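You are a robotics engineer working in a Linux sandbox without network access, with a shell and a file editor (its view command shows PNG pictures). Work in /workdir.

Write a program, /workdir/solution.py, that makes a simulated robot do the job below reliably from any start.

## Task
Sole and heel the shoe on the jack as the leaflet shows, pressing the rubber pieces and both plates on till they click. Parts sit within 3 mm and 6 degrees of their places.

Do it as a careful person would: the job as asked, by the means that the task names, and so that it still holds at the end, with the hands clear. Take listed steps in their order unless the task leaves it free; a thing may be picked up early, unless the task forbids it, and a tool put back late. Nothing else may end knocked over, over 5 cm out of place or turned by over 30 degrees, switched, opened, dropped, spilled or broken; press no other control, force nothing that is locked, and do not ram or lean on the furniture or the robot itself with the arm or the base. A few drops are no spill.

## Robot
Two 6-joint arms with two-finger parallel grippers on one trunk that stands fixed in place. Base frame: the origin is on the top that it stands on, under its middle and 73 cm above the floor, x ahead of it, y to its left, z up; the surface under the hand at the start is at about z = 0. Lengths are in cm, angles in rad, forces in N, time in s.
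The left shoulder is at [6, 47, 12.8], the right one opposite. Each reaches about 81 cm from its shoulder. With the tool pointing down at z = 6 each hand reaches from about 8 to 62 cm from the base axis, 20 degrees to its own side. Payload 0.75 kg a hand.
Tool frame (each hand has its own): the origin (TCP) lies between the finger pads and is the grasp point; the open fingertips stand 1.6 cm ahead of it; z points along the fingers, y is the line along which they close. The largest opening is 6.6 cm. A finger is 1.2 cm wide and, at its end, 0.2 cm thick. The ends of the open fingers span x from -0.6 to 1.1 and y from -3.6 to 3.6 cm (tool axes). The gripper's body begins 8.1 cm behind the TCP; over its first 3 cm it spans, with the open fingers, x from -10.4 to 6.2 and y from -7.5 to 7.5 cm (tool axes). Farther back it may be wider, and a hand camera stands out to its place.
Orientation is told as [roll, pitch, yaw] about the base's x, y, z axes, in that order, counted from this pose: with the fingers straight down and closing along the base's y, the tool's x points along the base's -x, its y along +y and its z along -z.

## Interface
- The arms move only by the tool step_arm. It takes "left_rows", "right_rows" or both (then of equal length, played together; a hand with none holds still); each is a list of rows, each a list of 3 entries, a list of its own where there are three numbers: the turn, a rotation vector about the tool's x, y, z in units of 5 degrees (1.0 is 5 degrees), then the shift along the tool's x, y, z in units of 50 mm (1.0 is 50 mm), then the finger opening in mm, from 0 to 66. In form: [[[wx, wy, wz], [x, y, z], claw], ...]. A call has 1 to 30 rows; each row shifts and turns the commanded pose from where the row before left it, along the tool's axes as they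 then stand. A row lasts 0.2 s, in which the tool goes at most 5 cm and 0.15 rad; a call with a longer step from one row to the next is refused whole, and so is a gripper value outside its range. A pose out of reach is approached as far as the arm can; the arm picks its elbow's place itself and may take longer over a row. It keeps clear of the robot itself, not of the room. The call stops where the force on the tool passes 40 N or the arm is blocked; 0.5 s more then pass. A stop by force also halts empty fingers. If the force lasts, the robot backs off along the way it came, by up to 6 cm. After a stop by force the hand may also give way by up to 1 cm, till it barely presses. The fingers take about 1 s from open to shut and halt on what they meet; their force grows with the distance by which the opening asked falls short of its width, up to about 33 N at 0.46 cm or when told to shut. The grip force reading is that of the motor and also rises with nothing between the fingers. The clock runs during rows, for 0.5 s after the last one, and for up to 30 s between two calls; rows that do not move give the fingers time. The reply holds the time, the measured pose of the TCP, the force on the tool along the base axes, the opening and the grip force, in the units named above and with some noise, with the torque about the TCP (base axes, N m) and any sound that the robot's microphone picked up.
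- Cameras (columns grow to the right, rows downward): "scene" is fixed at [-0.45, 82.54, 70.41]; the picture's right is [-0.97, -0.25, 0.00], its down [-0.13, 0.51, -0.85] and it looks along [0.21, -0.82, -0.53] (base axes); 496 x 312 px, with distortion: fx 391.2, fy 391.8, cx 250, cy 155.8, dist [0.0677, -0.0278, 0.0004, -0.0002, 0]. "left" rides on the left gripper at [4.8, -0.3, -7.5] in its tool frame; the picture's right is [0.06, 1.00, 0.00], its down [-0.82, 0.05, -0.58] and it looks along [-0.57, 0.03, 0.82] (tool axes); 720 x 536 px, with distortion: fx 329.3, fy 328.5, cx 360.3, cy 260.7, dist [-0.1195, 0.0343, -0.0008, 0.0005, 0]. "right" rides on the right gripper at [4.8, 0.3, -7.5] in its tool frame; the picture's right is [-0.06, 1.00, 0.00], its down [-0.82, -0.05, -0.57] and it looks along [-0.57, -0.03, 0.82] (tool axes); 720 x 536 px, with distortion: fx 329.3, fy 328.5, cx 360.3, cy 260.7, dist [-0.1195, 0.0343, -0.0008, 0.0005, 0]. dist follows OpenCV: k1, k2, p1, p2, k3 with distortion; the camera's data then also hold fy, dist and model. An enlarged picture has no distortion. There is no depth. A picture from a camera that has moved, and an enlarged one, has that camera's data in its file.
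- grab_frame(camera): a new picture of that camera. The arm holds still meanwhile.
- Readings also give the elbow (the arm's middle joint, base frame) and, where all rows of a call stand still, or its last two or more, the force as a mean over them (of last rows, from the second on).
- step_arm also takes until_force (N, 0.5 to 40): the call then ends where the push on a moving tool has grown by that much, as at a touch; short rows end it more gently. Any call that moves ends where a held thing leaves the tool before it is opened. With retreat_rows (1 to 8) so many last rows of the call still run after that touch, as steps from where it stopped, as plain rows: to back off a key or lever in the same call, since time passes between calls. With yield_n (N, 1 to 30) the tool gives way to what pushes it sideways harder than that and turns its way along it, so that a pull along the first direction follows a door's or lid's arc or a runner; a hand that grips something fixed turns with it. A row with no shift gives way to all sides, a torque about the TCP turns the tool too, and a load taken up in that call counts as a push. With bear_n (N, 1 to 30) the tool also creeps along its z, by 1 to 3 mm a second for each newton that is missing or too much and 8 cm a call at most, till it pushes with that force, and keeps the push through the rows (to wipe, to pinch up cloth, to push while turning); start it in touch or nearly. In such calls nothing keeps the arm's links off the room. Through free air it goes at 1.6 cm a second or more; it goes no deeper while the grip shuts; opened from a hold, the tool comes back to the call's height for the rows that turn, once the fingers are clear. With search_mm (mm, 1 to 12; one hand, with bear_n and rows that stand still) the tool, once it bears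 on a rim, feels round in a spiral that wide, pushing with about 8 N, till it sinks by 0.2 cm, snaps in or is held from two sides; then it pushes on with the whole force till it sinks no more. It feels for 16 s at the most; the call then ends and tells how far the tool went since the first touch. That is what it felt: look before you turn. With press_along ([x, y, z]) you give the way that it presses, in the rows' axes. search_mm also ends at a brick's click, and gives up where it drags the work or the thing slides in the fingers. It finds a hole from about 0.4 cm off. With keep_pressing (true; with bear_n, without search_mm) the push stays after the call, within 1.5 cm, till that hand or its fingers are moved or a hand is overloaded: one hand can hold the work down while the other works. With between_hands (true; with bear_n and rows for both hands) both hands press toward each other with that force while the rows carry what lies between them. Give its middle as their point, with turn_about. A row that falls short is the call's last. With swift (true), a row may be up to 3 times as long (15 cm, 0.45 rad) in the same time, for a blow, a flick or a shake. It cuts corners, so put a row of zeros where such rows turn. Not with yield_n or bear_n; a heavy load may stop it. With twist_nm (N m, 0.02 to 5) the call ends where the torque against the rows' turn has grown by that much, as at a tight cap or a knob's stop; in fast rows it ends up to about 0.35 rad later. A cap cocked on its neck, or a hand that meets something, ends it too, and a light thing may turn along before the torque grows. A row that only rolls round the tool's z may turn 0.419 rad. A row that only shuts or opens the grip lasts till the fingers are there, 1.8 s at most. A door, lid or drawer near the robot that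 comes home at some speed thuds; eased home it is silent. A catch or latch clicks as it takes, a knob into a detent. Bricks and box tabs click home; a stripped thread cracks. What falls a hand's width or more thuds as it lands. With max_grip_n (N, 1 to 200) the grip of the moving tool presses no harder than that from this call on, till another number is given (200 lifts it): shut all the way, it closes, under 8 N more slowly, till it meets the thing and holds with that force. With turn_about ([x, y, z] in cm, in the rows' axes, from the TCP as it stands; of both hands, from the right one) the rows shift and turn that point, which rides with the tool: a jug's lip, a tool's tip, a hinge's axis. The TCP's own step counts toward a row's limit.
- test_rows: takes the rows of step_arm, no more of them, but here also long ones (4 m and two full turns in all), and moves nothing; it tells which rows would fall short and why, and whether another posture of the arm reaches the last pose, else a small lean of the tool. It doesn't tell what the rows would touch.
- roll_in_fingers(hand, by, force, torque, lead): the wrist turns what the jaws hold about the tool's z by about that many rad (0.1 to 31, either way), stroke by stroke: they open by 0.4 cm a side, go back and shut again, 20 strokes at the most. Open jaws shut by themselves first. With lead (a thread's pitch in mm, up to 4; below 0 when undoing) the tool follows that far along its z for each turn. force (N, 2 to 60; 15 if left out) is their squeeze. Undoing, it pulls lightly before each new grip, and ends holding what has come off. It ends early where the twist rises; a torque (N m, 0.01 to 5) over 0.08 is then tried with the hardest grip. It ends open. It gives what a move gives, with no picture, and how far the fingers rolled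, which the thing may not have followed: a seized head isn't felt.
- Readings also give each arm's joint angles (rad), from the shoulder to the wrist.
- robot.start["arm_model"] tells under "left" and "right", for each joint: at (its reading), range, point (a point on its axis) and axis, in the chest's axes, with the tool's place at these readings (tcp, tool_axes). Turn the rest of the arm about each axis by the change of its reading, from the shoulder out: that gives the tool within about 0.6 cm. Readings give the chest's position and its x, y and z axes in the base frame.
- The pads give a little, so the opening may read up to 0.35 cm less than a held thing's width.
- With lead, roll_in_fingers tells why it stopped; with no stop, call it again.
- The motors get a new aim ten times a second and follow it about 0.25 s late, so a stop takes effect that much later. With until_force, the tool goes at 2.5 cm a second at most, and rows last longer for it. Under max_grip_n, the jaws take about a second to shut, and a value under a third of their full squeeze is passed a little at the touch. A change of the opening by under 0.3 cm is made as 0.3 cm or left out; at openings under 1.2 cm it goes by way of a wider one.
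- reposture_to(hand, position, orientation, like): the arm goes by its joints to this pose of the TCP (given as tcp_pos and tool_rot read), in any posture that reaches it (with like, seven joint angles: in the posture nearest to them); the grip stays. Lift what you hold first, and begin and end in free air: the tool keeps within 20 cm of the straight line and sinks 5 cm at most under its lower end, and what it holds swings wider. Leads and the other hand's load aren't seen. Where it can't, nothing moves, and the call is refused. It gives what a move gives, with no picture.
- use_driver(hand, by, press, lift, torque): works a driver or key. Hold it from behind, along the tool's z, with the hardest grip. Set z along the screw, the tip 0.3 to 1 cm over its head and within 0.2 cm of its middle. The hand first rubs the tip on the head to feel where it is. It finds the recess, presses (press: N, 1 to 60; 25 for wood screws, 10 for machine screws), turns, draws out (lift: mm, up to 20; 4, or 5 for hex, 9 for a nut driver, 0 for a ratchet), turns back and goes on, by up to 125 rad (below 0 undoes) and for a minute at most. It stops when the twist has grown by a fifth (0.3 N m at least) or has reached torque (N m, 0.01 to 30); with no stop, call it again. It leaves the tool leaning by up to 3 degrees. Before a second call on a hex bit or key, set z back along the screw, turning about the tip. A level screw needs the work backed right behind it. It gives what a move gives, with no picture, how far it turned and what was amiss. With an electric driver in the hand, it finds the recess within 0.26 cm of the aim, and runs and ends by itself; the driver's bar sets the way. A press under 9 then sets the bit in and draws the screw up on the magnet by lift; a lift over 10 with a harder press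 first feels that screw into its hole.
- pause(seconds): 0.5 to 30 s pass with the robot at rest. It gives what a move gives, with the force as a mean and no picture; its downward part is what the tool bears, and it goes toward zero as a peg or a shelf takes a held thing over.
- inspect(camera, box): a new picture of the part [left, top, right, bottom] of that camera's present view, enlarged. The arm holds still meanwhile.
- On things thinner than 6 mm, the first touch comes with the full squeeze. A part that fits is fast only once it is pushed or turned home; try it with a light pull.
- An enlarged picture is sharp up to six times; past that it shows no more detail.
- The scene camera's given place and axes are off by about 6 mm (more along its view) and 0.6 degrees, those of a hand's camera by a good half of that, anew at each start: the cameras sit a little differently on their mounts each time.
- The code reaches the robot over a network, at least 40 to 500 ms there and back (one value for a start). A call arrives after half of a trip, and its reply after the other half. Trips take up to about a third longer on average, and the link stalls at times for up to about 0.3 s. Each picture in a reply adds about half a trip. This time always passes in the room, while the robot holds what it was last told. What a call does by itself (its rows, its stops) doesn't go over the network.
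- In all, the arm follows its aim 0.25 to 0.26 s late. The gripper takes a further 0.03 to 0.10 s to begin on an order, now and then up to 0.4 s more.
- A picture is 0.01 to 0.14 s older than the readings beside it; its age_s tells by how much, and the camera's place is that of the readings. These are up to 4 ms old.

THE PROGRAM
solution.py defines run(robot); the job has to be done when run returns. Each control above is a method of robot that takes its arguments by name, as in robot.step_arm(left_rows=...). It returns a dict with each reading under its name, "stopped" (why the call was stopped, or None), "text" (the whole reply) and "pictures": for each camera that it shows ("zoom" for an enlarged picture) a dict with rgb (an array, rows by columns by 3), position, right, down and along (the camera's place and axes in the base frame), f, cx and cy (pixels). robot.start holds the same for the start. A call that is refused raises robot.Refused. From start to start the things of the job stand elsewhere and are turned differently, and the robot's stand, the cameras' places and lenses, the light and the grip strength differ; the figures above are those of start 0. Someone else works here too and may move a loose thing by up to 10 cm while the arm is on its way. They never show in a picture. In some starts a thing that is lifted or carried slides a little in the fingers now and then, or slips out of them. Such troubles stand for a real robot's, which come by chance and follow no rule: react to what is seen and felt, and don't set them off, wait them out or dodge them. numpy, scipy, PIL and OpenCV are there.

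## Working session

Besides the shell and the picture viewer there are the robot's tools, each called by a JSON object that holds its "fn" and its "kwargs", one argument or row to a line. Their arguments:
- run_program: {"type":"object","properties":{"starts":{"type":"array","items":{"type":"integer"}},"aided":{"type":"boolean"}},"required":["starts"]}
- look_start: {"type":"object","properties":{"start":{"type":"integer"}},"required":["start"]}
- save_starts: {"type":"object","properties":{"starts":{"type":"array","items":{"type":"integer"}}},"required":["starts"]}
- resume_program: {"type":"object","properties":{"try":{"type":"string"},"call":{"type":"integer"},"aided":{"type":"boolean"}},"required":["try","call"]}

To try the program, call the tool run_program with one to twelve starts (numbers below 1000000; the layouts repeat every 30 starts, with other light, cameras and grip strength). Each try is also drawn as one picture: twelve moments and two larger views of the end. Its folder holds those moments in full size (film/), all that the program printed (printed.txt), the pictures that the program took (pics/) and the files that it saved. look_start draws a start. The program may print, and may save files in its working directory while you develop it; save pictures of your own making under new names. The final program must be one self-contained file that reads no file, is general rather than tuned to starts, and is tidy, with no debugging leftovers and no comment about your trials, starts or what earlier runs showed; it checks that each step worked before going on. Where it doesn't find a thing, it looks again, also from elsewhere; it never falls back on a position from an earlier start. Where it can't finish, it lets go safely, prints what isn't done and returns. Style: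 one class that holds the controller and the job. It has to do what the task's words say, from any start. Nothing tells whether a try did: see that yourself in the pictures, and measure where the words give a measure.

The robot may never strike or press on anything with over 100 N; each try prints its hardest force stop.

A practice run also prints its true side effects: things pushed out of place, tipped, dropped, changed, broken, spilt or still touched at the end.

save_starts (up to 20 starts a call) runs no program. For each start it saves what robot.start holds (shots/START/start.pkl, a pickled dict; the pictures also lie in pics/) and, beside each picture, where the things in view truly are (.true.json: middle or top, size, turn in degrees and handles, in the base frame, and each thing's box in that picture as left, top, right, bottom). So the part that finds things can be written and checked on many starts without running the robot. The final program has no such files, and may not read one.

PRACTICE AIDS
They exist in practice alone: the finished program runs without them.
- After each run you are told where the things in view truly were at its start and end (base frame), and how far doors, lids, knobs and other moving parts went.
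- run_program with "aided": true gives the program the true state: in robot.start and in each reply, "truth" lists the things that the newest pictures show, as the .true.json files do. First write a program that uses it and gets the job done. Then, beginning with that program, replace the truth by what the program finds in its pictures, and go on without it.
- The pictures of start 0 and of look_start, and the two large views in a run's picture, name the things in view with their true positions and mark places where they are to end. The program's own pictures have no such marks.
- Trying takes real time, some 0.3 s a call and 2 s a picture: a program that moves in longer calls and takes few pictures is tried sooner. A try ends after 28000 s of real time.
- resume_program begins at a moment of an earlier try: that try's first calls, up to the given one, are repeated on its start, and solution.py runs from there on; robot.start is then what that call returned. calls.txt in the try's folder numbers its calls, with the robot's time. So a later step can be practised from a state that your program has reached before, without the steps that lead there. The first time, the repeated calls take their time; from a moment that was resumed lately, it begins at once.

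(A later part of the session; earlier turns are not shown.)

```bash
cd /workdir && cat src/a_base.py src/b_shapes.py
```

```text
"""Sole and heel the shoe on the jack, in the order of the leaflet.

Every thing is found by fitting its known outline to the edges in the hand cameras' pictures.
The shoe also serves as the target on which both arms calibrate their own joints. Lengths are
in cm, angles in rad, and poses are 4 x 4 matrices. A twist is a small motion: a turn about
a pivot, then a shift, both along the base axes.
"""
import itertools
from types import SimpleNamespace as Record

import cv2
import numpy as np
from numpy.linalg import inv, norm
from scipy.ndimage import gaussian_filter1d
from scipy.optimize import lsq_linear
from scipy.spatial.transform import Rotation

# ---------------------------------------------------------------------------- rigid motions


def shift(x=0.0, y=0.0, z=0.0):
    pose = np.eye(4)
    pose[:3, 3] = x, y, z
    return pose


def turn(x=0.0, y=0.0, z=0.0):
    pose = np.eye(4)
    pose[:3, :3] = cv2.Rodrigues(np.array([x, y, z], float))[0]
    return pose


def turn_of(pose):
    return Rotation.from_matrix(pose[:3, :3]).as_rotvec()


def carry(pose, points):
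    return np.asarray(points, float) @ pose[:3, :3].T + pose[:3, 3]


def twisted(pose, twist, pivot):
    return shift(*(pivot + twist[3:])) @ turn(*twist[:3]) @ shift(*-pivot) @ pose


def twist_between(start, end, pivot):
    motion = end @ inv(start)
    return np.r_[turn_of(motion), carry(motion, pivot) - pivot]


def slant(pose):
    """Angle between a frame's z and the vertical."""
    return np.arccos(np.clip(pose[2, 2], -1, 1))


def unit(vectors):
    return vectors / (norm(vectors, axis=-1, keepdims=True) + 1e-12)


# ---------------------------------------------------------------------------- the arms
# The "tool" frame has the TCP's axes and lies midway between the ends of the fingers.

DOWN = np.diag([-1.0, 1.0, -1.0, 1.0])
TIPS = shift(0.4, 0.0, 1.6)
ELBOW_OFFSET, UPPER_ARM, FOREARM, HAND = 5.955, 30.0, 30.0, 19.97
LOWEST = np.array([-1.9, -1.5, 0.5, -2.9, 0.2, -2.95])
HIGHEST = np.array([1.9, 1.15, 2.85, 2.9, 2.1, 2.95])
OPEN = 6.6


def shoulder(side):
    return np.array([6.0, -47.0 * side, 12.8])


def links(side, q):
    """Frames of the upper arm, the forearm and the TCP; side is +1 right, -1 left."""
    upper = shift(*shoulder(side)) @ turn(z=side * q[0]) @ turn(y=q[1])
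    fore = upper @ shift(ELBOW_OFFSET, 0, UPPER_ARM) @ turn(y=q[2])
    wrist = fore @ shift(z=FOREARM) @ turn(z=side * q[3]) @ turn(y=q[4]) @ turn(z=side * q[5])
    return upper, fore, wrist @ shift(z=HAND)


def forward(side, q):
    return links(side, q)[2]


def inverse(side, tcp):
    """Joint angles for one or many TCP poses, elbow up; a pose that is too far gives an elbow out of range."""
    x, y, z = (tcp[..., :3, 3] - HAND * tcp[..., :3, 2] - shoulder(side)).T
    upper = np.hypot(ELBOW_OFFSET, UPPER_ARM)
    crook = np.arctan2(ELBOW_OFFSET, UPPER_ARM)
    bend = np.arccos(np.clip((x * x + y * y + z * z - upper**2 - FOREARM**2) / (2 * upper * FOREARM), -1, 0.97))
    waist = np.arctan2(y, x)
    lean = np.arctan2(np.hypot(x, y), z) - crook - np.arctan2(FOREARM * np.sin(bend), upper + FOREARM * np.cos(bend))
    fore = Rotation.from_euler("ZY", np.array([waist, lean + bend + crook]).T).as_matrix()
    rest = fore.swapaxes(-1, -2) @ tcp[..., :3, :3]
    return np.array([side * waist, lean, bend + crook, side * np.arctan2(rest[..., 1, 2], rest[..., 0, 2]),
                     np.arccos(np.clip(rest[..., 2, 2], -1, 1)), side * np.arctan2(rest[..., 2, 1], -rest[..., 2, 0])]).T


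def in_range(q, margin=0.0):
    return np.all((q > LOWEST + margin) & (q < HIGHEST - margin), axis=-1)


def strain(q):
    """A cost for postures that are stretched or near the wrist's dead point."""
    _, _, elbow, twist, wrist, _ = q.T
    return 3 * np.maximum(1.15 - elbow, 0) ** 2 + 3 * np.maximum(0.55 - wrist, 0) ** 2 + 0.03 * twist**2


def lead(side, q, sense):
    """How far each joint's command must run ahead to overcome weight and friction."""
    reach = norm(forward(side, q)[:2, 3] - shoulder(side)[:2])
    rising = np.array([0.002, 0.004 - 0.00019 * reach, -0.001, 0.002, 0.0, 0.002])
    falling = np.array([-0.002, -0.011 - 0.00057 * reach, -0.012, 0.0, -0.005, -0.001])
    return np.where(sense > 0, rising, falling)


def tcp_of(reply, name):
    pose = shift(*reply[name + "_tcp_pos"])
    pose[:3, :3] = Rotation.from_euler("xyz", reply[name + "_tool_rot"]).as_matrix()
    return pose @ DOWN


def camera_of(picture):
    pose = shift(*picture["position"])
    axes = np.c_[picture["right"], picture["down"], picture["along"]]
    pose[:3, :3] = Rotation.from_matrix(axes).as_matrix()
    return pose


def both_fingers(points, opening):
    """Points given for one finger, with y counted outward from its pad, on both fingers."""
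    points = np.asarray(points, float) + [0, opening / 2, 0]
    return np.vstack([points, points * [1, -1, 1]])


FINGER_EDGES = [((0.5, 0, 0), (-0.5, 0, 0), 8), ((-0.5, 0, 0), (-2.156, 0.46, -4.6), 30),
                ((0.5, 0.165, 0), (1.013, 1.325, -2.6), 30)]
FINGER_HULL = [(0.5, 0, 0), (-0.5, 0, 0), (0.5, 0.17, 0), (-2.8, 0.5, -6), (1.02, 1.35, -2.6),
               (1.7, 2.2, -4.5), (2.8, 2.2, -6.5), (2.6, 0.5, -6.5), (-2.2, 0.2, -8), (2.0, 2.2, -8)]
FINGER_POINTS = [(x * (0.5 + 0.35 * d), y * (0.2 + 0.42 * d) + 0.08 * d * (1 - y), -d)
                 for d in (0, 0.8, 1.8, 3.2, 5) for x in (-1, 1) for y in (0, 1)]
BODY_BALLS = np.array([(0, y, -10.8, 2.4) for y in (-5.7, -2, 2, 5.7)]
                      + [(-9.4, y, -13.4, 2.3) for y in (-0.8, 0.8)]
                      + [(-5.5, 0, -14.5, 1.8), (5, 0, -9.8, 1.3), (0, 0, -15, 3.2), (0, 0, -21, 3.6)])
ARM_BALLS = [np.array([(0, 0, z) for z in (18, 24, 30)]),
             np.array([(0, 0, z) for z in (0, 6, 12, 18, 24)])]
ARM_RADIUS = 3.6


def block(pose, low, high):
    """An obstacle: the box between two corners that are given in the frame of pose."""
    low, high = np.array(low, float), np.array(high, float)
    return inv(pose @ shift(*(low + high) / 2)), (high - low) / 2


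def gaps(blocks, points):
    """Distance of each point from the nearest block, negative inside."""
    frames = np.array([frame for frame, _ in blocks])
    halves = np.array([half for _, half in blocks])
    local = points @ frames[:, :3, :3].transpose(0, 2, 1) + frames[:, None, :3, 3]
    beyond = np.abs(local) - halves[:, None]
    return (norm(np.maximum(beyond, 0), axis=2) + np.minimum(beyond.max(axis=2), 0)).min(axis=0)


# ---------------------------------------------------------------------------- the shoe and its parts
# Shoe frame: origin under the middle of the shoe at the height of the heel seat, x to the toe.

SEAT_HEIGHT = 13.35
STATIONS = -12.5 * np.cos(np.arange(25) * np.pi / 24)
INNER_SIDE = [-0.4, -0.92, -1.6, -2.21, -2.71, -3.03, -3.095, -3.055, -2.905, -2.65, -2.46, -2.66, -3.085,
              -3.62, -4.18, -4.48, -4.51, -4.465, -4.3, -3.89, -3.33, -2.7, -2.05, -1.41, -0.97]
OUTER_SIDE = [0.41, 0.915, 1.595, 2.205, 2.695, 3.01, 3.075, 3.04, 2.99, 3.01, 3.115, 3.42, 3.755,
              4.1, 4.42, 4.51, 4.33, 4.1, 3.735, 3.14, 2.42, 1.66, 0.93, 0.24, -0.21]
HEEL_PINS = [(-9.997, -0.004), (-7.367, -0.004)]
TOE_PINS = [(10.618, 0.758), (10.618, -1.635)]
PAD_HOLES = [(3.54, -0.04), (7.73, -0.04)]
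BRASS_HOLES = [(-10.946, 1.295), (-10.946, -1.303)]
PIN_RADIUS, HEEL_PIN_TOP, TOE_PIN_TOP = 0.19, 2.95, 2.65


def rise(x):
    """Height of the bare shoe over its heel seat."""
    return np.interp(x, [-5.24, -3.975, 0.25, 1.52], [0.0, 0.185, 1.62, 1.805])


def sole_outline(end=12.5):
    x = np.r_[STATIONS[STATIONS < end], end]
    return np.vstack([np.c_[x, np.interp(x, STATIONS, INNER_SIDE)],
                      np.c_[x, np.interp(x, STATIONS, OUTER_SIDE)][::-1]])


def rounded(middle, half_length, half_width, corner, steps=1, rear=None):
    """A rectangle whose corners are cut off in so many steps along a circle."""
    points = []
    radii = (corner, rear or corner, rear or corner, corner)
    for quarter, (sign, corner) in enumerate(zip(((1, 1), (-1, 1), (-1, -1), (1, -1)), radii)):
        angle = (quarter + np.linspace(0, 1, steps + 1)) * np.pi / 2
        centre = np.multiply(sign, (half_length - corner, half_width - corner))
        points.append(centre + corner * np.c_[np.cos(angle), np.sin(angle)])
    return np.vstack(points) + middle


def holes(places, radius=0.25):
    return [rounded(place, radius, radius, radius, 3) for place in places]


def sample(polygon, height, spacing):
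    """Points along a polygon that lies on a surface, and the directions of its sides there."""
    points, along = [], []
    for start, end in zip(polygon, np.roll(polygon, -1, axis=0)):
        length = norm(end - start)
        count = int(np.ceil(length / spacing - 1e-6))
        points += [start + (end - start) * (k + 0.5) / count for k in range(count)]
        along += [unit(end - start)] * count
    points, along = np.array(points), np.array(along)
    slope = (height(points[:, 0] + 0.01 * along[:, 0]) - height(points[:, 0])) / 0.01
    return np.c_[points, height(points[:, 0])], unit(np.c_[along, slope])


def slab(name, outline, thick, level=0.0, bent=False, marks=(), spacing=0.2, **more):
    """A flat part, drawn counterclockwise in the shoe frame where it belongs.

    Its own frame lies in the middle of its underside. marks are holes or hollows in its faces.
    More may be told:
    colour   mean and spread of its tone against the table's
    lies     how it may rest on a table
    twins    the turns that leave it the same
    grips    the lines (x, y, direction) across which it may be pinched
    bite     the height of the fingertips over its underside
    entries  each height over its seat at which pins or pegs engage, with their places
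    pegs     the length of its own pegs
    sunk     whether it drops into a hollow
    combs    the lines across which it may stand proud after it is let go
    press    where to press it for the click
    """
    outline = np.array(outline, float)
    middle = (outline.min(axis=0) + outline.max(axis=0)) / 2
    base = rise(middle[0]) if bent else 0.0

    def height(x):
        return rise(x + middle[0]) - base if bent else np.zeros_like(x)

    def slope(x):
        return (height(x + 0.05) - height(x - 0.05)) / 0.1

    outline = outline - middle
    rim, along = sample(outline, height, spacing)
    out = unit(np.c_[along[:, 1], -along[:, 0], np.zeros(len(rim))])
    sector = np.round(np.arctan2(out[:, 1], out[:, 0]) / (np.pi / 2)).astype(int) % 4
    lines = [sample(np.array(mark) - middle, height, spacing) for mark in marks]
    inner = np.vstack([rim[:: len(rim) // 12, :2] * [k, k - 0.15] for k in (0.4, 0.75)])
    usual = dict(pins=[], pieces=[], colour=None, shiny=False, lies=[np.eye(4)], twins=[np.eye(4)], bite=0.1,
                 entries=[], pegs=0.0, sunk=False, combs=[], press=None)
    return Record(name=name, thick=thick, height=height, slope=slope, rim=rim, along=along,
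                  out=out, up=unit(np.c_[-slope(rim[:, 0]), np.zeros(len(rim)), np.ones(len(rim))]),
                  weight=len(rim) / 4 / np.bincount(sector)[sector],
                  marks=np.vstack([np.zeros((0, 3))] + [points for points, _ in lines]),
                  marks_along=np.vstack([np.zeros((0, 3))] + [way for _, way in lines]),
                  inner=np.c_[inner, height(inner[:, 0]) + thick], size=norm(rim, axis=1).max(),
                  seat=shift(*middle, level + base), **{**usual, **more})


def half_turns(thick, *axes):
    return [np.eye(4)] + [shift(z=thick / 2) @ turn(*np.pi * np.eye(3)[axis]) @ shift(z=-thick / 2) for axis in axes]


def under(part, pose, points, margin=0.0):
    """Which of some points lie within a part's outline, seen from above."""
    outline = carry(pose, part.rim)[:, :2].astype(np.float32)
    return np.array([cv2.pointPolygonTest(outline, (float(x), float(y)), True) > -margin for x, y, _ in points], bool)


def blocks_of(part, pose, depth=0.0):
    """Boxes that enclose a part, slice by slice, and what lies so deep under it."""
    x = part.rim[:, 0]
    cuts = np.linspace(x.min(), x.max(), int(np.ptp(x) / 1.8) + 2)
    found = []
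    for start, end in zip(cuts, cuts[1:]):
        low, high = part.height(np.array([start, end]))
        frame = shift(start, 0, low) @ turn(y=-np.arctan2(high - low, end - start))
        across = part.rim[(x > start - 0.1) & (x < end + 0.1), 1]
        found.append(block(pose @ frame, (0, across.min(), -depth),
                           (np.hypot(end - start, high - low), across.max(), part.thick)))
    return found


def holds_of(part, lines, bite, tilts=np.arange(-0.84, 0.85, 0.12)):
    """Every way to set the fingers astride a part across some lines, with their tips at the height of bite.

    Each has the tool's pose in the part's frame, the width there, the normal of the face that is turned
    to the hand, a cost, and whether it is near enough to the middle to carry the part level.
    """
    found = []
    for rank, (x, y, direction) in enumerate(lines):
        frame = shift(*(x, y) - part.seat[:2, 3]) @ turn(z=direction)
        local = carry(inv(frame), part.rim)
        span = local[np.abs(local[:, 0]) < 0.5, 1]
        x, y, _ = carry(frame, (0, (span.max() + span.min()) / 2, 0))
        middle = shift(x, y, part.height(x)) @ turn(y=-np.arctan(part.slope(x))) @ turn(z=direction) @ shift(z=part.thick / 2)
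        faces = [(middle @ turn(y=flip), np.ptp(span), part.thick) for flip in (0, np.pi)]
        faces += [(middle @ turn(x=roll), part.thick, 0.7) for roll in (np.pi / 2, -np.pi / 2) if np.ptp(span) < 2]
        for (face, width, depth), side, tilt in itertools.product(faces, (0, np.pi), tilts):
            corner = shift(-0.4 * np.tanh(tilt / 0.3), 0, bite - depth / 2 + 0.5 * abs(np.sin(tilt)))
            found.append((face @ turn(z=side) @ corner @ turn(y=tilt) @ DOWN, width, face[:3, 2],
                          0.15 * rank + 1.5 * tilt**2, abs(x) < 4.5))
    return Record(**dict(zip(("tool", "width", "up", "cost", "firm"), map(np.array, zip(*found)))))


TAN = (0.13, -0.2, 0.03), (0.03, 0.06, 0.17)
BROWN = (0.16, 0.018, -0.45), (0.035, 0.035, 0.18)
BLACK = (-0.115, 0.213, -0.88), (0.03, 0.035, 0.22)
STEEL = (-0.105, 0.185, 0.15), (0.03, 0.04, 0.35)
WHITE = (-0.09, 0.15, 0.3), (0.03, 0.04, 0.2)
SHADE = np.array([0.04, -0.07, -0.55])
HEEL_GRIPS = [(-6.1, 0, 0.05), (-7.2, 0, 0.03)]

SHOE = slab("shoe", sole_outline(), 0.0, bent=True, spacing=0.3,
            marks=[rounded((5.88, -0.062), 2.965, 2.467, 1.193), rounded((-1.863, 0.38), 4.49, 0.77, 0.0)])
SHOE.pins = [carry(inv(SHOE.seat), [(x, y, rise(x)), (x, y, top)])
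             for places, top in ((HEEL_PINS, HEEL_PIN_TOP), (TOE_PINS, TOE_PIN_TOP)) for x, y in places]
SHANK = slab("steel shank", rounded((-1.863, 0.38), 4.4, 0.7, 0.29), 0.3, -0.3, bent=True, spacing=0.12,
             colour=STEEL, shiny=True, twins=half_turns(0.3, 1),
             lies=[turn(y=0.24), turn(x=np.pi / 2) @ turn(y=0.24), turn(x=-np.pi / 2) @ turn(y=0.24)],
             grips=[(x, 0.38, 0) for x in (-1.863, -0.7, -3.0, 0.9, -4.6)], bite=-0.03,
             sunk=True, combs=[(1.3, 0.38, 0), (-4.7, 0.38, 0)])
CORK = slab("cork filler", rounded((5.88, -0.062), 2.895, 2.395, 1.19), 0.4, 1.405,
            colour=((0.21, -0.225, -0.27), (0.04, 0.05, 0.2)), twins=half_turns(0.4, 0, 1, 2),
            grips=[(5.88, -0.062, k * np.pi / 2) for k in (0, 1)] + [(5.88 + x, -0.062, 0) for x in (-1.1, 1.1)],
            sunk=True, combs=[(7.3, -0.062, 0), (4.45, -0.062, 0)])
OUTSOLE = slab("leather outsole", sole_outline(), 0.5, 0.0, bent=True, spacing=0.3,
               marks=holes(HEEL_PINS + TOE_PINS + PAD_HOLES), colour=TAN, lies=[turn(y=0.1)],
               grips=[(-3.6, 0, 0.06), (-2.7, 0, 0.03), (-5.2, 0, 0.08), (-7.2, 0, 0.03)], bite=0.05,
               entries=[(HEEL_PIN_TOP, HEEL_PINS)], combs=[(11.5, -0.45, 0)])
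LIFTS = [slab(f"{kind} heel lift", sole_outline(-5.38), 0.5, level, marks=holes(HEEL_PINS, 0.28), colour=colour,
              grips=HEEL_GRIPS, entries=[(HEEL_PIN_TOP - level, HEEL_PINS)])
         for level, (kind, colour) in zip((0.5, 1.0, 1.5, 2.0), [("brown", BROWN), ("tan", TAN)] * 2)]
RUBBER = slab("rubber heel piece", sole_outline(-5.38), 0.6, 2.5, marks=holes(HEEL_PINS + BRASS_HOLES), colour=BLACK,
              grips=HEEL_GRIPS, bite=0.15, entries=[(HEEL_PIN_TOP - 2.5, HEEL_PINS)], press=(-8.68, 0))
BRASS = slab("brass heel plate", [(-12.28, 0.87), (-12.28, -0.87), (-11.95, -1.43), (-11.45, -1.95), (-10.9, -2.32),
                                  (-10.25, -2.6), (-9.65, -2.735), (-9.65, 2.735), (-10.25, 2.6), (-10.9, 2.32),
                                  (-11.45, 1.95), (-11.95, 1.43)], 0.4, 3.1, spacing=0.15,
             colour=((0.12, -0.75, 0.0), (0.1, 0.25, 0.35)), shiny=True, grips=[(-11, 0, np.pi / 2)],
             entries=[(0.4, BRASS_HOLES)], pegs=0.4, press=(-10.9, 0))
PAD = slab("rubber grip pad", rounded((5.635, -0.04), 3.295, 2.69, 1.8, 4, 1.37), 0.4, 2.305, colour=BLACK,
           grips=[(x, 0, 0) for x in (5.5, 4.4, 6.6)], entries=[(0.45, PAD_HOLES)], pegs=0.45, press=(5.635, -0.04))
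TOE = slab("steel toe plate", [(9.63, -3.72), (10.45, -3.25), (11.1, -2.77), (11.55, -2.32), (11.97, -1.85),
                               (12.345, -1.22), (12.345, 0.0), (11.97, 0.73), (11.55, 1.29), (11.1, 1.82),
                               (10.45, 2.44), (9.63, 3.035)], 0.4, 2.305, marks=holes(TOE_PINS), spacing=0.15,
           colour=STEEL, shiny=True, grips=[(11, -0.6, np.pi / 2)],
           entries=[(TOE_PIN_TOP - 2.305, TOE_PINS)], press=(10.65, -0.44))
LEAFLET_ORDER = [SHANK, CORK, OUTSOLE, *LIFTS, RUBBER, BRASS, PAD, TOE]

# The boards' posts: corners (x, y, x, y) and height.
SOLE_POSTS = [(3.3, -6.7, 7.7, -2.3, 3.6), (-10.3, -6.05, -7.2, -2.95, 1.8), (-5.1, 4.8, -4.1, 7.2, 3.6),
              (-12.9, 4.8, -11.9, 7.2, 1.8), (-0.1, 4.7, 3.1, 7.3, 1.8), (9.3, 4.7, 12.1, 7.3, 1.8)]
BOARD = slab("board", rounded((0, 0), 14, 9, 0.0), 0.8, spacing=0.4, colour=WHITE)
POSTS = Record(rim=None, marks=np.zeros((0, 3)), marks_along=np.zeros((0, 3)), pins=[], pieces=[
    (post, post.seat) for post in (slab("post", [(a, b), (c, b), (c, d), (a, d)], 0.0, top) for a, b, c, d, top in SOLE_POSTS)])
LEAFLET = slab("leaflet", rounded((0, 0), 21, 14.1, 0.0), 0.0, spacing=0.7)
LEAFLET_FACE = shift(0, -4.82, 13.25) @ turn(x=np.radians(70))


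def assembly(placed):
    """The shoe with some (part, pose in the shoe frame) on it, less the edges that these cover."""
    layers = [(SHOE, SHOE.seat)] + placed
    pieces = []
    for k, (part, pose) in enumerate(layers):
        rim, marks = np.ones(len(part.rim), bool), np.ones(len(part.marks), bool)
        for later in layers[k + 1:]:
            if not later[0].sunk:
                rim &= ~under(*later, carry(pose, part.rim), 0.3)
                marks &= ~under(*later, carry(pose, part.marks), 0.1)
        if not part.sunk and rim.any():
            changes = dict(weight=part.weight * rim, marks=part.marks[marks], marks_along=part.marks_along[marks], pins=[])
            pieces.append((Record(**{**vars(part), **changes}), pose))
    pins = []
    for foot, top in (carry(SHOE.seat, pin) for pin in SHOE.pins):
        foot[2] += sum(part.thick for part, pose in placed if under(part, pose, [foot])[0])
        if top[2] > foot[2] + 0.3:
            pins.append((foot, top))
    return Record(rim=None, marks=np.zeros((0, 3)), marks_along=np.zeros((0, 3)), pieces=pieces, pins=pins)
```

```bash
cd /workdir && cat src/c_vision.py
```

```text
# ---------------------------------------------------------------------------- seeing


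def project(view, points):
    local = carry(inv(view.pose), points)
    return view.centre + view.f * local[:, :2] / np.maximum(local[:, 2:], 0.5)


def pixels_at(image, places):
    places = np.clip(places, -1e4, 1e4).astype(np.float32).reshape(len(places), -1, 2)
    return cv2.remap(image, places, None, cv2.INTER_LINEAR, borderMode=cv2.BORDER_REPLICATE)


def in_sight(view, points):
    return pixels_at(view.hidden, project(view, points))[:, 0] == 0


def hide(view, polygon, margin):
    """Mark what lies behind a polygon of pixels, so that no edge is taken from there."""
    polygon = np.clip(polygon, -1e4, 1e4).astype(np.int32)
    cv2.fillPoly(view.hidden, [polygon], 255)
    cv2.polylines(view.hidden, [polygon], True, 255, 2 * int(margin))


def hide_part(view, part, pose):
    for z in (0.0, part.thick):
        hide(view, project(view, carry(pose, part.rim + [0, 0, z])), 5)


def rim_edges(part, eye, f):
    """The edges of a part's rim that a camera at eye can tell apart, as (points, directions, weights)."""
    sight = eye - part.rim
    distance = norm(sight, axis=1)
    over = (sight * part.up).sum(axis=1) > part.thick / 2
    apart = (sight * part.out).sum(axis=1) / distance * part.thick * f / distance
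    behind = apart > (4 if part.shiny else 0.7)
    crease = ~behind | (apart > 4)
    shares = (1.0, 0.4) if part.shiny else (0.3, 1.0)
    for shown, top, weight in ((crease, over, np.where(behind, shares[0], 1.0)), (behind, ~over, shares[1])):
        shown = shown & (part.weight > 0)
        yield (part.rim + np.outer(top, [0, 0, part.thick]))[shown], part.along[shown], (part.weight * weight)[shown]


def pin_edges(foot, top, eye):
    ball = top - [0, 0, PIN_RADIUS]
    ray = unit(ball - eye)
    across = unit(np.cross(ray, top - foot))
    beyond = np.cross(across, ray)
    angle = np.linspace(0, np.pi, 9)[:, None]
    yield (ball + PIN_RADIUS * (np.cos(angle) * across + np.sin(angle) * beyond),
           np.cos(angle) * beyond - np.sin(angle) * across, np.ones(9))
    drops = np.outer(np.arange(0.1, (ball - foot)[2] - 0.1, 0.15), [0, 0, 1])
    for sign in (-1, 1):
        yield ball + sign * PIN_RADIUS * across - drops, unit(drops), np.ones(len(drops))


def edges(part, eye, f):
    """All edges of a model for a camera at eye (in its frame): points, directions and weights."""
    found = [(part.marks, part.marks_along, np.ones(len(part.marks)))]
    if part.rim is not None:
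        found = [(part.marks + [0, 0, part.thick * (eye[2] > 0)], *found[0][1:]), *rim_edges(part, eye, f)]
    for foot, top in part.pins:
        found += pin_edges(foot, top, eye)
    for piece, pose in part.pieces:
        points, along, weight = edges(piece, carry(inv(pose), eye), f)
        found.append((carry(pose, points), along @ pose[:3, :3].T, weight))
    return [np.concatenate(column) for column in zip(*found)]


def nearest_edges(view, points, along, reach):
    """For each model point, the image edge across it: normal, distance in pixels, strength."""
    place = project(view, points)
    way = unit(project(view, points + 0.01 * along) - place)
    normal = np.c_[way[:, 1], -way[:, 0]]
    steps = np.arange(-reach - 2, reach + 2.01, 0.5)
    lines = place[:, None] + steps[:, None] * normal[:, None]
    strips = [pixels_at(view.image, lines + k * way[:, None]) for k in (-1.5, 0.0, 1.5)]
    slope = 2 * norm(gaussian_filter1d(sum(strips) / 3, 1.2, axis=1, order=1), axis=2)
    drift = norm(gaussian_filter1d(strips[2] - strips[0], 1.2, axis=1), axis=2) / 3
    peak = (slope > np.roll(slope, 1, axis=1)) & (slope >= np.roll(slope, -1, axis=1))
    peak &= (slope > view.faint) & (slope > 1.5 * drift) & (np.abs(steps) <= reach)
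    peak &= pixels_at(view.hidden, lines) == 0
    merit = peak * np.sqrt(slope) * np.exp(-0.5 * (steps / (0.6 * reach)) ** 2)
    best, each = merit.argmax(axis=1).clip(1, len(steps) - 2), np.arange(len(points))
    before, at, after = (slope[each, best + k] for k in (-1, 0, 1))
    distance = steps[best] + 0.25 * (before - after) / np.minimum(before - 2 * at + after, -1e-6)
    found = merit.max(axis=1) > 0
    return normal, np.where(found, distance, 0.0), np.where(found, at, 0.0)


def fit(view, part, guess, spread, reach):
    """Pull a part's edges onto those of the picture.

    spread is how far off the guess may be (a twist), reach how far away in cm edges are sought.
    The result tells the pose, how well the picture fixes it, the share of the edges in sight
    and the share of those that the picture bears out.
    """
    pose, prior = guess, np.diag(1 / np.square(spread))
    scale = view.f / max(norm(guess[:3, 3] - view.pose[:3, 3]), 5.0)
    finest = max(2.0, 0.04 * scale)
    widest = np.clip(reach * scale, finest, 30.0)
    for width in np.r_[widest, np.geomspace(widest, finest, 7), finest]:
        points, along, weight = edges(part, carry(inv(pose), view.pose[:3, 3]), view.f)
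        points, along = carry(pose, points), along @ pose[:3, :3].T
        visible = in_sight(view, points)
        normal, distance, strength = nearest_edges(view, points, along, width)
        local = carry(inv(view.pose), points)
        depth = np.maximum(local[:, 2:], 0.5)
        pull = np.c_[normal, -(normal * local[:, :2] / depth).sum(axis=1)] * view.f / depth @ view.pose[:3, :3].T
        rows = np.c_[np.cross(points - pose[:3, 3], pull), pull]
        trust = visible * weight * np.minimum(strength / (3 * view.faint), 1) / (1 + (distance / (0.3 * width)) ** 2)
        trust /= (0.5 * width) ** 2
        information = rows.T @ (rows * trust[:, None])
        drawn = twist_between(pose, guess, pose[:3, 3])
        step = np.linalg.solve(information + prior, rows.T @ (trust * distance) + prior @ drawn)
        pose = twisted(pose, step, pose[:3, 3])
    borne = (strength > 0) * np.exp(-np.square(distance / (0.5 * finest)))
    seen = (weight * visible).sum()
    return Record(pose=pose, information=information, seen=seen / weight.sum(),
                  support=(weight * visible * borne).sum() / max(seen, 1.0))


def direction_maps(image, blur, faint):
    """Twelve maps of how strongly the picture has an edge whose normal points each way."""
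    gx, gy = (cv2.Sobel(image, -1, *order) / 8 for order in ((1, 0), (0, 1)))
    cos2, sin2 = (gx * gx - gy * gy).sum(axis=2), 2 * (gx * gy).sum(axis=2)
    power = np.hypot(cos2, sin2) + 1e-9
    gain = np.minimum(np.sqrt(power) / faint, 1) / power
    cos2, sin2 = (cv2.GaussianBlur(channel * gain, (0, 0), blur) for channel in (cos2, sin2))
    return [cos2 * float(np.cos(2 * a)) + sin2 * float(np.sin(2 * a)) for a in np.arange(12) * np.pi / 12]


def best_shifts(maps, places, kinds, weights, size):
    """Score of a template at each of size (columns, rows) shifts; places count from the maps' corner."""
    total = np.zeros(size[::-1], np.float32)
    for (x, y), kind, weight in zip(np.round(places).astype(int), kinds, weights):
        cv2.scaleAdd(maps[kind][y:y + size[1], x:x + size[0]], float(weight), total, total)
    return total


def tone(colours):
    """Redness, blueness and brightness, such that a colour cast or an exposure only shifts them."""
    red, green, blue = np.moveaxis(np.log(colours + 8), -1, 0)
    return np.stack([red - green, blue - green, green], axis=-1)


def likeness(view, part, colours):
    """How near some colours are to a part's, from 0 to 1; in a close view the hand may shade it."""
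    if part.colour is None or view.table is None:
        return np.ones(colours.shape[:-1], np.float32)
    mean, spread = part.colour
    miss = tone(colours) - view.table - mean
    miss -= np.clip(miss[..., 2:] / SHADE[2], 0, view.shade) * SHADE
    return (1 + np.square(miss / spread).sum(axis=-1) / 8) ** -2


def plan_maps(view, part, sheet, shape):
    """The picture laid out on a plane: its direction maps, and last its likeness to a part's colour."""
    local = (inv(view.pose) @ sheet)[:3, [0, 1, 3]]
    warp = np.array([[view.f, 0, view.centre[0]], [0, view.f, view.centre[1]], [0, 0, 1]]) @ local
    finer = view.f * norm(sheet[:3, 0]) / norm(local @ [shape[0] / 2, shape[1] / 2, 1])
    flags = cv2.INTER_LINEAR | cv2.WARP_INVERSE_MAP
    image = cv2.warpPerspective(cv2.GaussianBlur(view.image, (0, 0), 0.4 * finer), warp, shape, flags=flags)
    blind = cv2.warpPerspective(view.hidden, warp, shape, flags=flags, borderValue=255) > 0
    blind |= np.add.outer(local[2, 1] * np.arange(shape[1]), local[2, 0] * np.arange(shape[0])) + local[2, 2] < 1
    blind = cv2.dilate(blind.astype(np.uint8), np.ones((3, 3))) > 0
    maps = direction_maps(image, 1.0, 2.5 * view.faint) + [likeness(view, part, image)]
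    return [np.where(blind, 0.2, layer).astype(np.float32) for layer in maps]


def sweep(view, part, planes, half, yaws, count, lie=np.eye(4)):
    """The likeliest poses of a part that lies on one of some planes, up to half = (x, y) from its origin."""
    scale = min(30 / part.size, 6.0)
    border = int(part.size * scale) + 3
    size = np.round(2 * np.array(half) * scale).astype(int) + 1
    picks = np.searchsorted(np.cumsum(part.weight), (np.arange(48) + 0.5) / 48 * part.weight.sum())
    every = len(part.marks) // 16 + 1
    points = carry(lie, np.vstack([part.rim[picks], part.marks[::every]]) + [0, 0, part.thick])
    along = carry(lie, np.vstack([part.along[picks], part.marks_along[::every]]))
    inner = carry(lie, part.inner)
    weights = np.r_[np.full(len(points), 1 / len(points)), np.full(len(inner), 0.6 / len(inner))]
    found = []
    for plane in planes:
        sheet = plane @ shift(*-np.array(half) - border / scale, points[:, 2].mean()) @ np.diag([1 / scale] * 3 + [1])
        maps = plan_maps(view, part, sheet, tuple(int(n) for n in size + 2 * border))
        if maps[12].max() < 0.25:
            continue
        for yaw in yaws:
            kinds = np.round((np.arctan2(along[:, 1], along[:, 0]) + yaw) * 12 / np.pi + 6).astype(int) % 12
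            places = carry(turn(z=yaw), np.vstack([points, inner]))[:, :2] * scale + border
            score = best_shifts(maps, places, np.r_[kinds, [12] * len(inner)], weights, size)
            for _ in range(count):
                _, value, _, place = cv2.minMaxLoc(score)
                found.append((value, plane @ shift(*np.array(place) / scale - half) @ turn(z=yaw) @ lie))
                cv2.circle(score, place, int(1.5 * scale), -1.0, -1)
    kept = []
    for _, pose in sorted(found, key=lambda entry: -entry[0]):
        if all(departure(part, pose, other) > 0.45 * part.size for other in kept):
            kept.append(pose)
            if len(kept) == count:
                break
    return kept


def departure(part, pose, other):
    """How far any point of a part's rim lies from where it would at another pose that looks the same."""
    rim = part.rim[::8]
    return min(norm(carry(pose @ twin, rim) - carry(other, rim), axis=1).max() for twin in part.twins)


def judge(view, part, guess, spread, reach):
    """A fit with its merit: how well edges and colour speak for the part being there."""
    result = fit(view, part, guess, spread, reach)
    inner = carry(result.pose, part.inner)
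    shown = in_sight(view, inner)
    colour = np.median(likeness(view, part, pixels_at(view.image, project(view, inner))[shown, 0])) if shown.any() else 0
    result.colour = colour
    result.merit = result.support * colour**0.3 * min(1.0, 0.4 + 0.75 * result.seen) * (result.seen > 0.3)
    return result


def search(view, part, planes, half, count=4, lies=None):
    """Fits of a part, at any yaw, on some planes; the best comes first."""
    yaws = np.arange(0, 2 * np.pi, 0.09)
    guesses = [pose for lie in lies or part.lies for pose in sweep(view, part, planes, half, yaws, count, lie)]
    results = [judge(view, part, guess, [0.12] * 3 + [0.8] * 3, 0.3 + 0.06 * part.size) for guess in guesses]
    return sorted(results, key=lambda result: -result.merit)


def finger_model(opening):
    points = np.vstack([np.linspace(start, end, count + 2)[1:-1] for start, end, count in FINGER_EDGES])
    along = np.vstack([np.tile(unit(np.subtract(end, start)), (count, 1)) for start, end, count in FINGER_EDGES])
    return Record(rim=None, pins=[], pieces=[], marks=both_fingers(points, opening), marks_along=both_fingers(along, 0))


def find_fingers(view, tool, opening):
    """Where the fingers are in a picture, as a fit of the tool frame."""
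    model = finger_model(opening)
    points, along = model.marks, model.marks_along
    place = project(view, carry(tool, points))
    way = project(view, carry(tool, points + 0.01 * along)) - place
    kinds = np.round(np.arctan2(way[:, 1], way[:, 0]) * 12 / np.pi + 6).astype(int) % 12
    span = int(0.14 * view.f)
    maps = [np.pad(layer, 400) for layer in direction_maps(view.image, 2.0, 6 * view.faint)]
    score = best_shifts(maps, place + 400 - span, kinds, np.ones(len(kinds)), np.array([2 * span + 1] * 2))
    aside = (np.array(cv2.minMaxLoc(score)[3]) - span) / view.f * 9.5
    guess = shift(*view.pose[:3, :2] @ aside) @ tool
    fits = [fit(view, model, shift(*ahead * view.pose[:3, 2]) @ guess, [0.008] * 3 + [0.4] * 3, 0.3)
            for ahead in (0.0, -0.5, 0.5)]
    return max(fits, key=lambda result: result.support)


def polish(view, part, best, spread):
    """Jolt a fit in turn along each of its freedoms, to free it from edges that are not the part's."""
    for _ in range(4):
        middle = best.pose[:3, 3]
        ray, axes = middle - view.pose[:3, 3], best.pose[:3, :3].T
        jolts = [np.r_[0, 0, 0, way] for way in (0.1 * part.size * axes[0], 0.2 * axes[1], 0.04 * ray)]
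        jolts += [np.r_[0.15 * axis, 0, 0, 0] for axis in axes[:2]]
        tried = [judge(view, part, twisted(best.pose, sign * jolt, middle), spread, 0.15 + 0.04 * part.size)
                 for jolt in jolts for sign in (1, -1)]
        before, best = best, max(tried + [best], key=lambda result: result.merit)
        if best.merit < before.merit + 0.02:
            break
    return best


def recognise(view, part, guess, half):
    """The best fit of a part near where it was last seen, also if it now leans or lies otherwise."""
    spread, place = [0.12] * 3 + [0.6] * 3, shift(*guess[:3, 3])
    guesses = [guess] + sweep(view, part, [guess], (half, half), np.arange(-0.2, 0.21, 0.08), 3)
    guesses += [pose @ turn(z=np.pi) for pose in guesses if part is PAD]
    results = [judge(view, part, pose, spread, 0.3 + 0.06 * part.size) for pose in guesses]
    leaning = [place @ turn(lean * np.cos(way), lean * np.sin(way)) for lean, step in ((0.3, 1.05), (0.65, 0.7))
               for way in np.arange(0, 6.2, step)]
    for planes in ([place, shift(z=-1.2) @ place], leaning, None):
        best = polish(view, part, max(results, key=lambda result: result.merit), spread)
        if best.merit > 0.66 or planes is None:
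            return best
        results = [best] + search(view, part, planes, (half, half), 5)


def absorb(thing, view, result):
    """Take a fit as a thing's pose, bettered by what earlier views told unless it has moved since."""
    pose, middle = result.pose, result.pose[:3, 3]
    ray = middle - view.pose[:3, 3]
    doubt = inv(result.information / 10 + np.diag([20.0] * 3 + [1.0] * 3)) + np.diag([0.012**2] * 3 + [0.0] * 3)
    doubt[3:, 3:] += np.outer(ray, ray) * (0.012 if thing.part is not SHANK else 0.02) ** 2
    if thing.view is not None:
        earlier = min((thing.pose @ twin for twin in thing.part.twins), key=lambda other: norm(other - pose))
        miss = twist_between(pose, earlier, middle)
        moved = min(norm(view.q - thing.view.q), 2.0) if view.arm is thing.view.arm else 2.0
        both = inv(doubt + thing.doubt + np.diag([(0.002 + 0.003 * moved) ** 2] * 3 + [(0.015 + 0.12 * moved) ** 2] * 3))
        if miss @ both @ miss < 30:
            pose, doubt = twisted(pose, doubt @ both @ miss, middle), doubt - doubt @ both @ doubt
    thing.pose, thing.doubt, thing.view = pose, doubt, view
```

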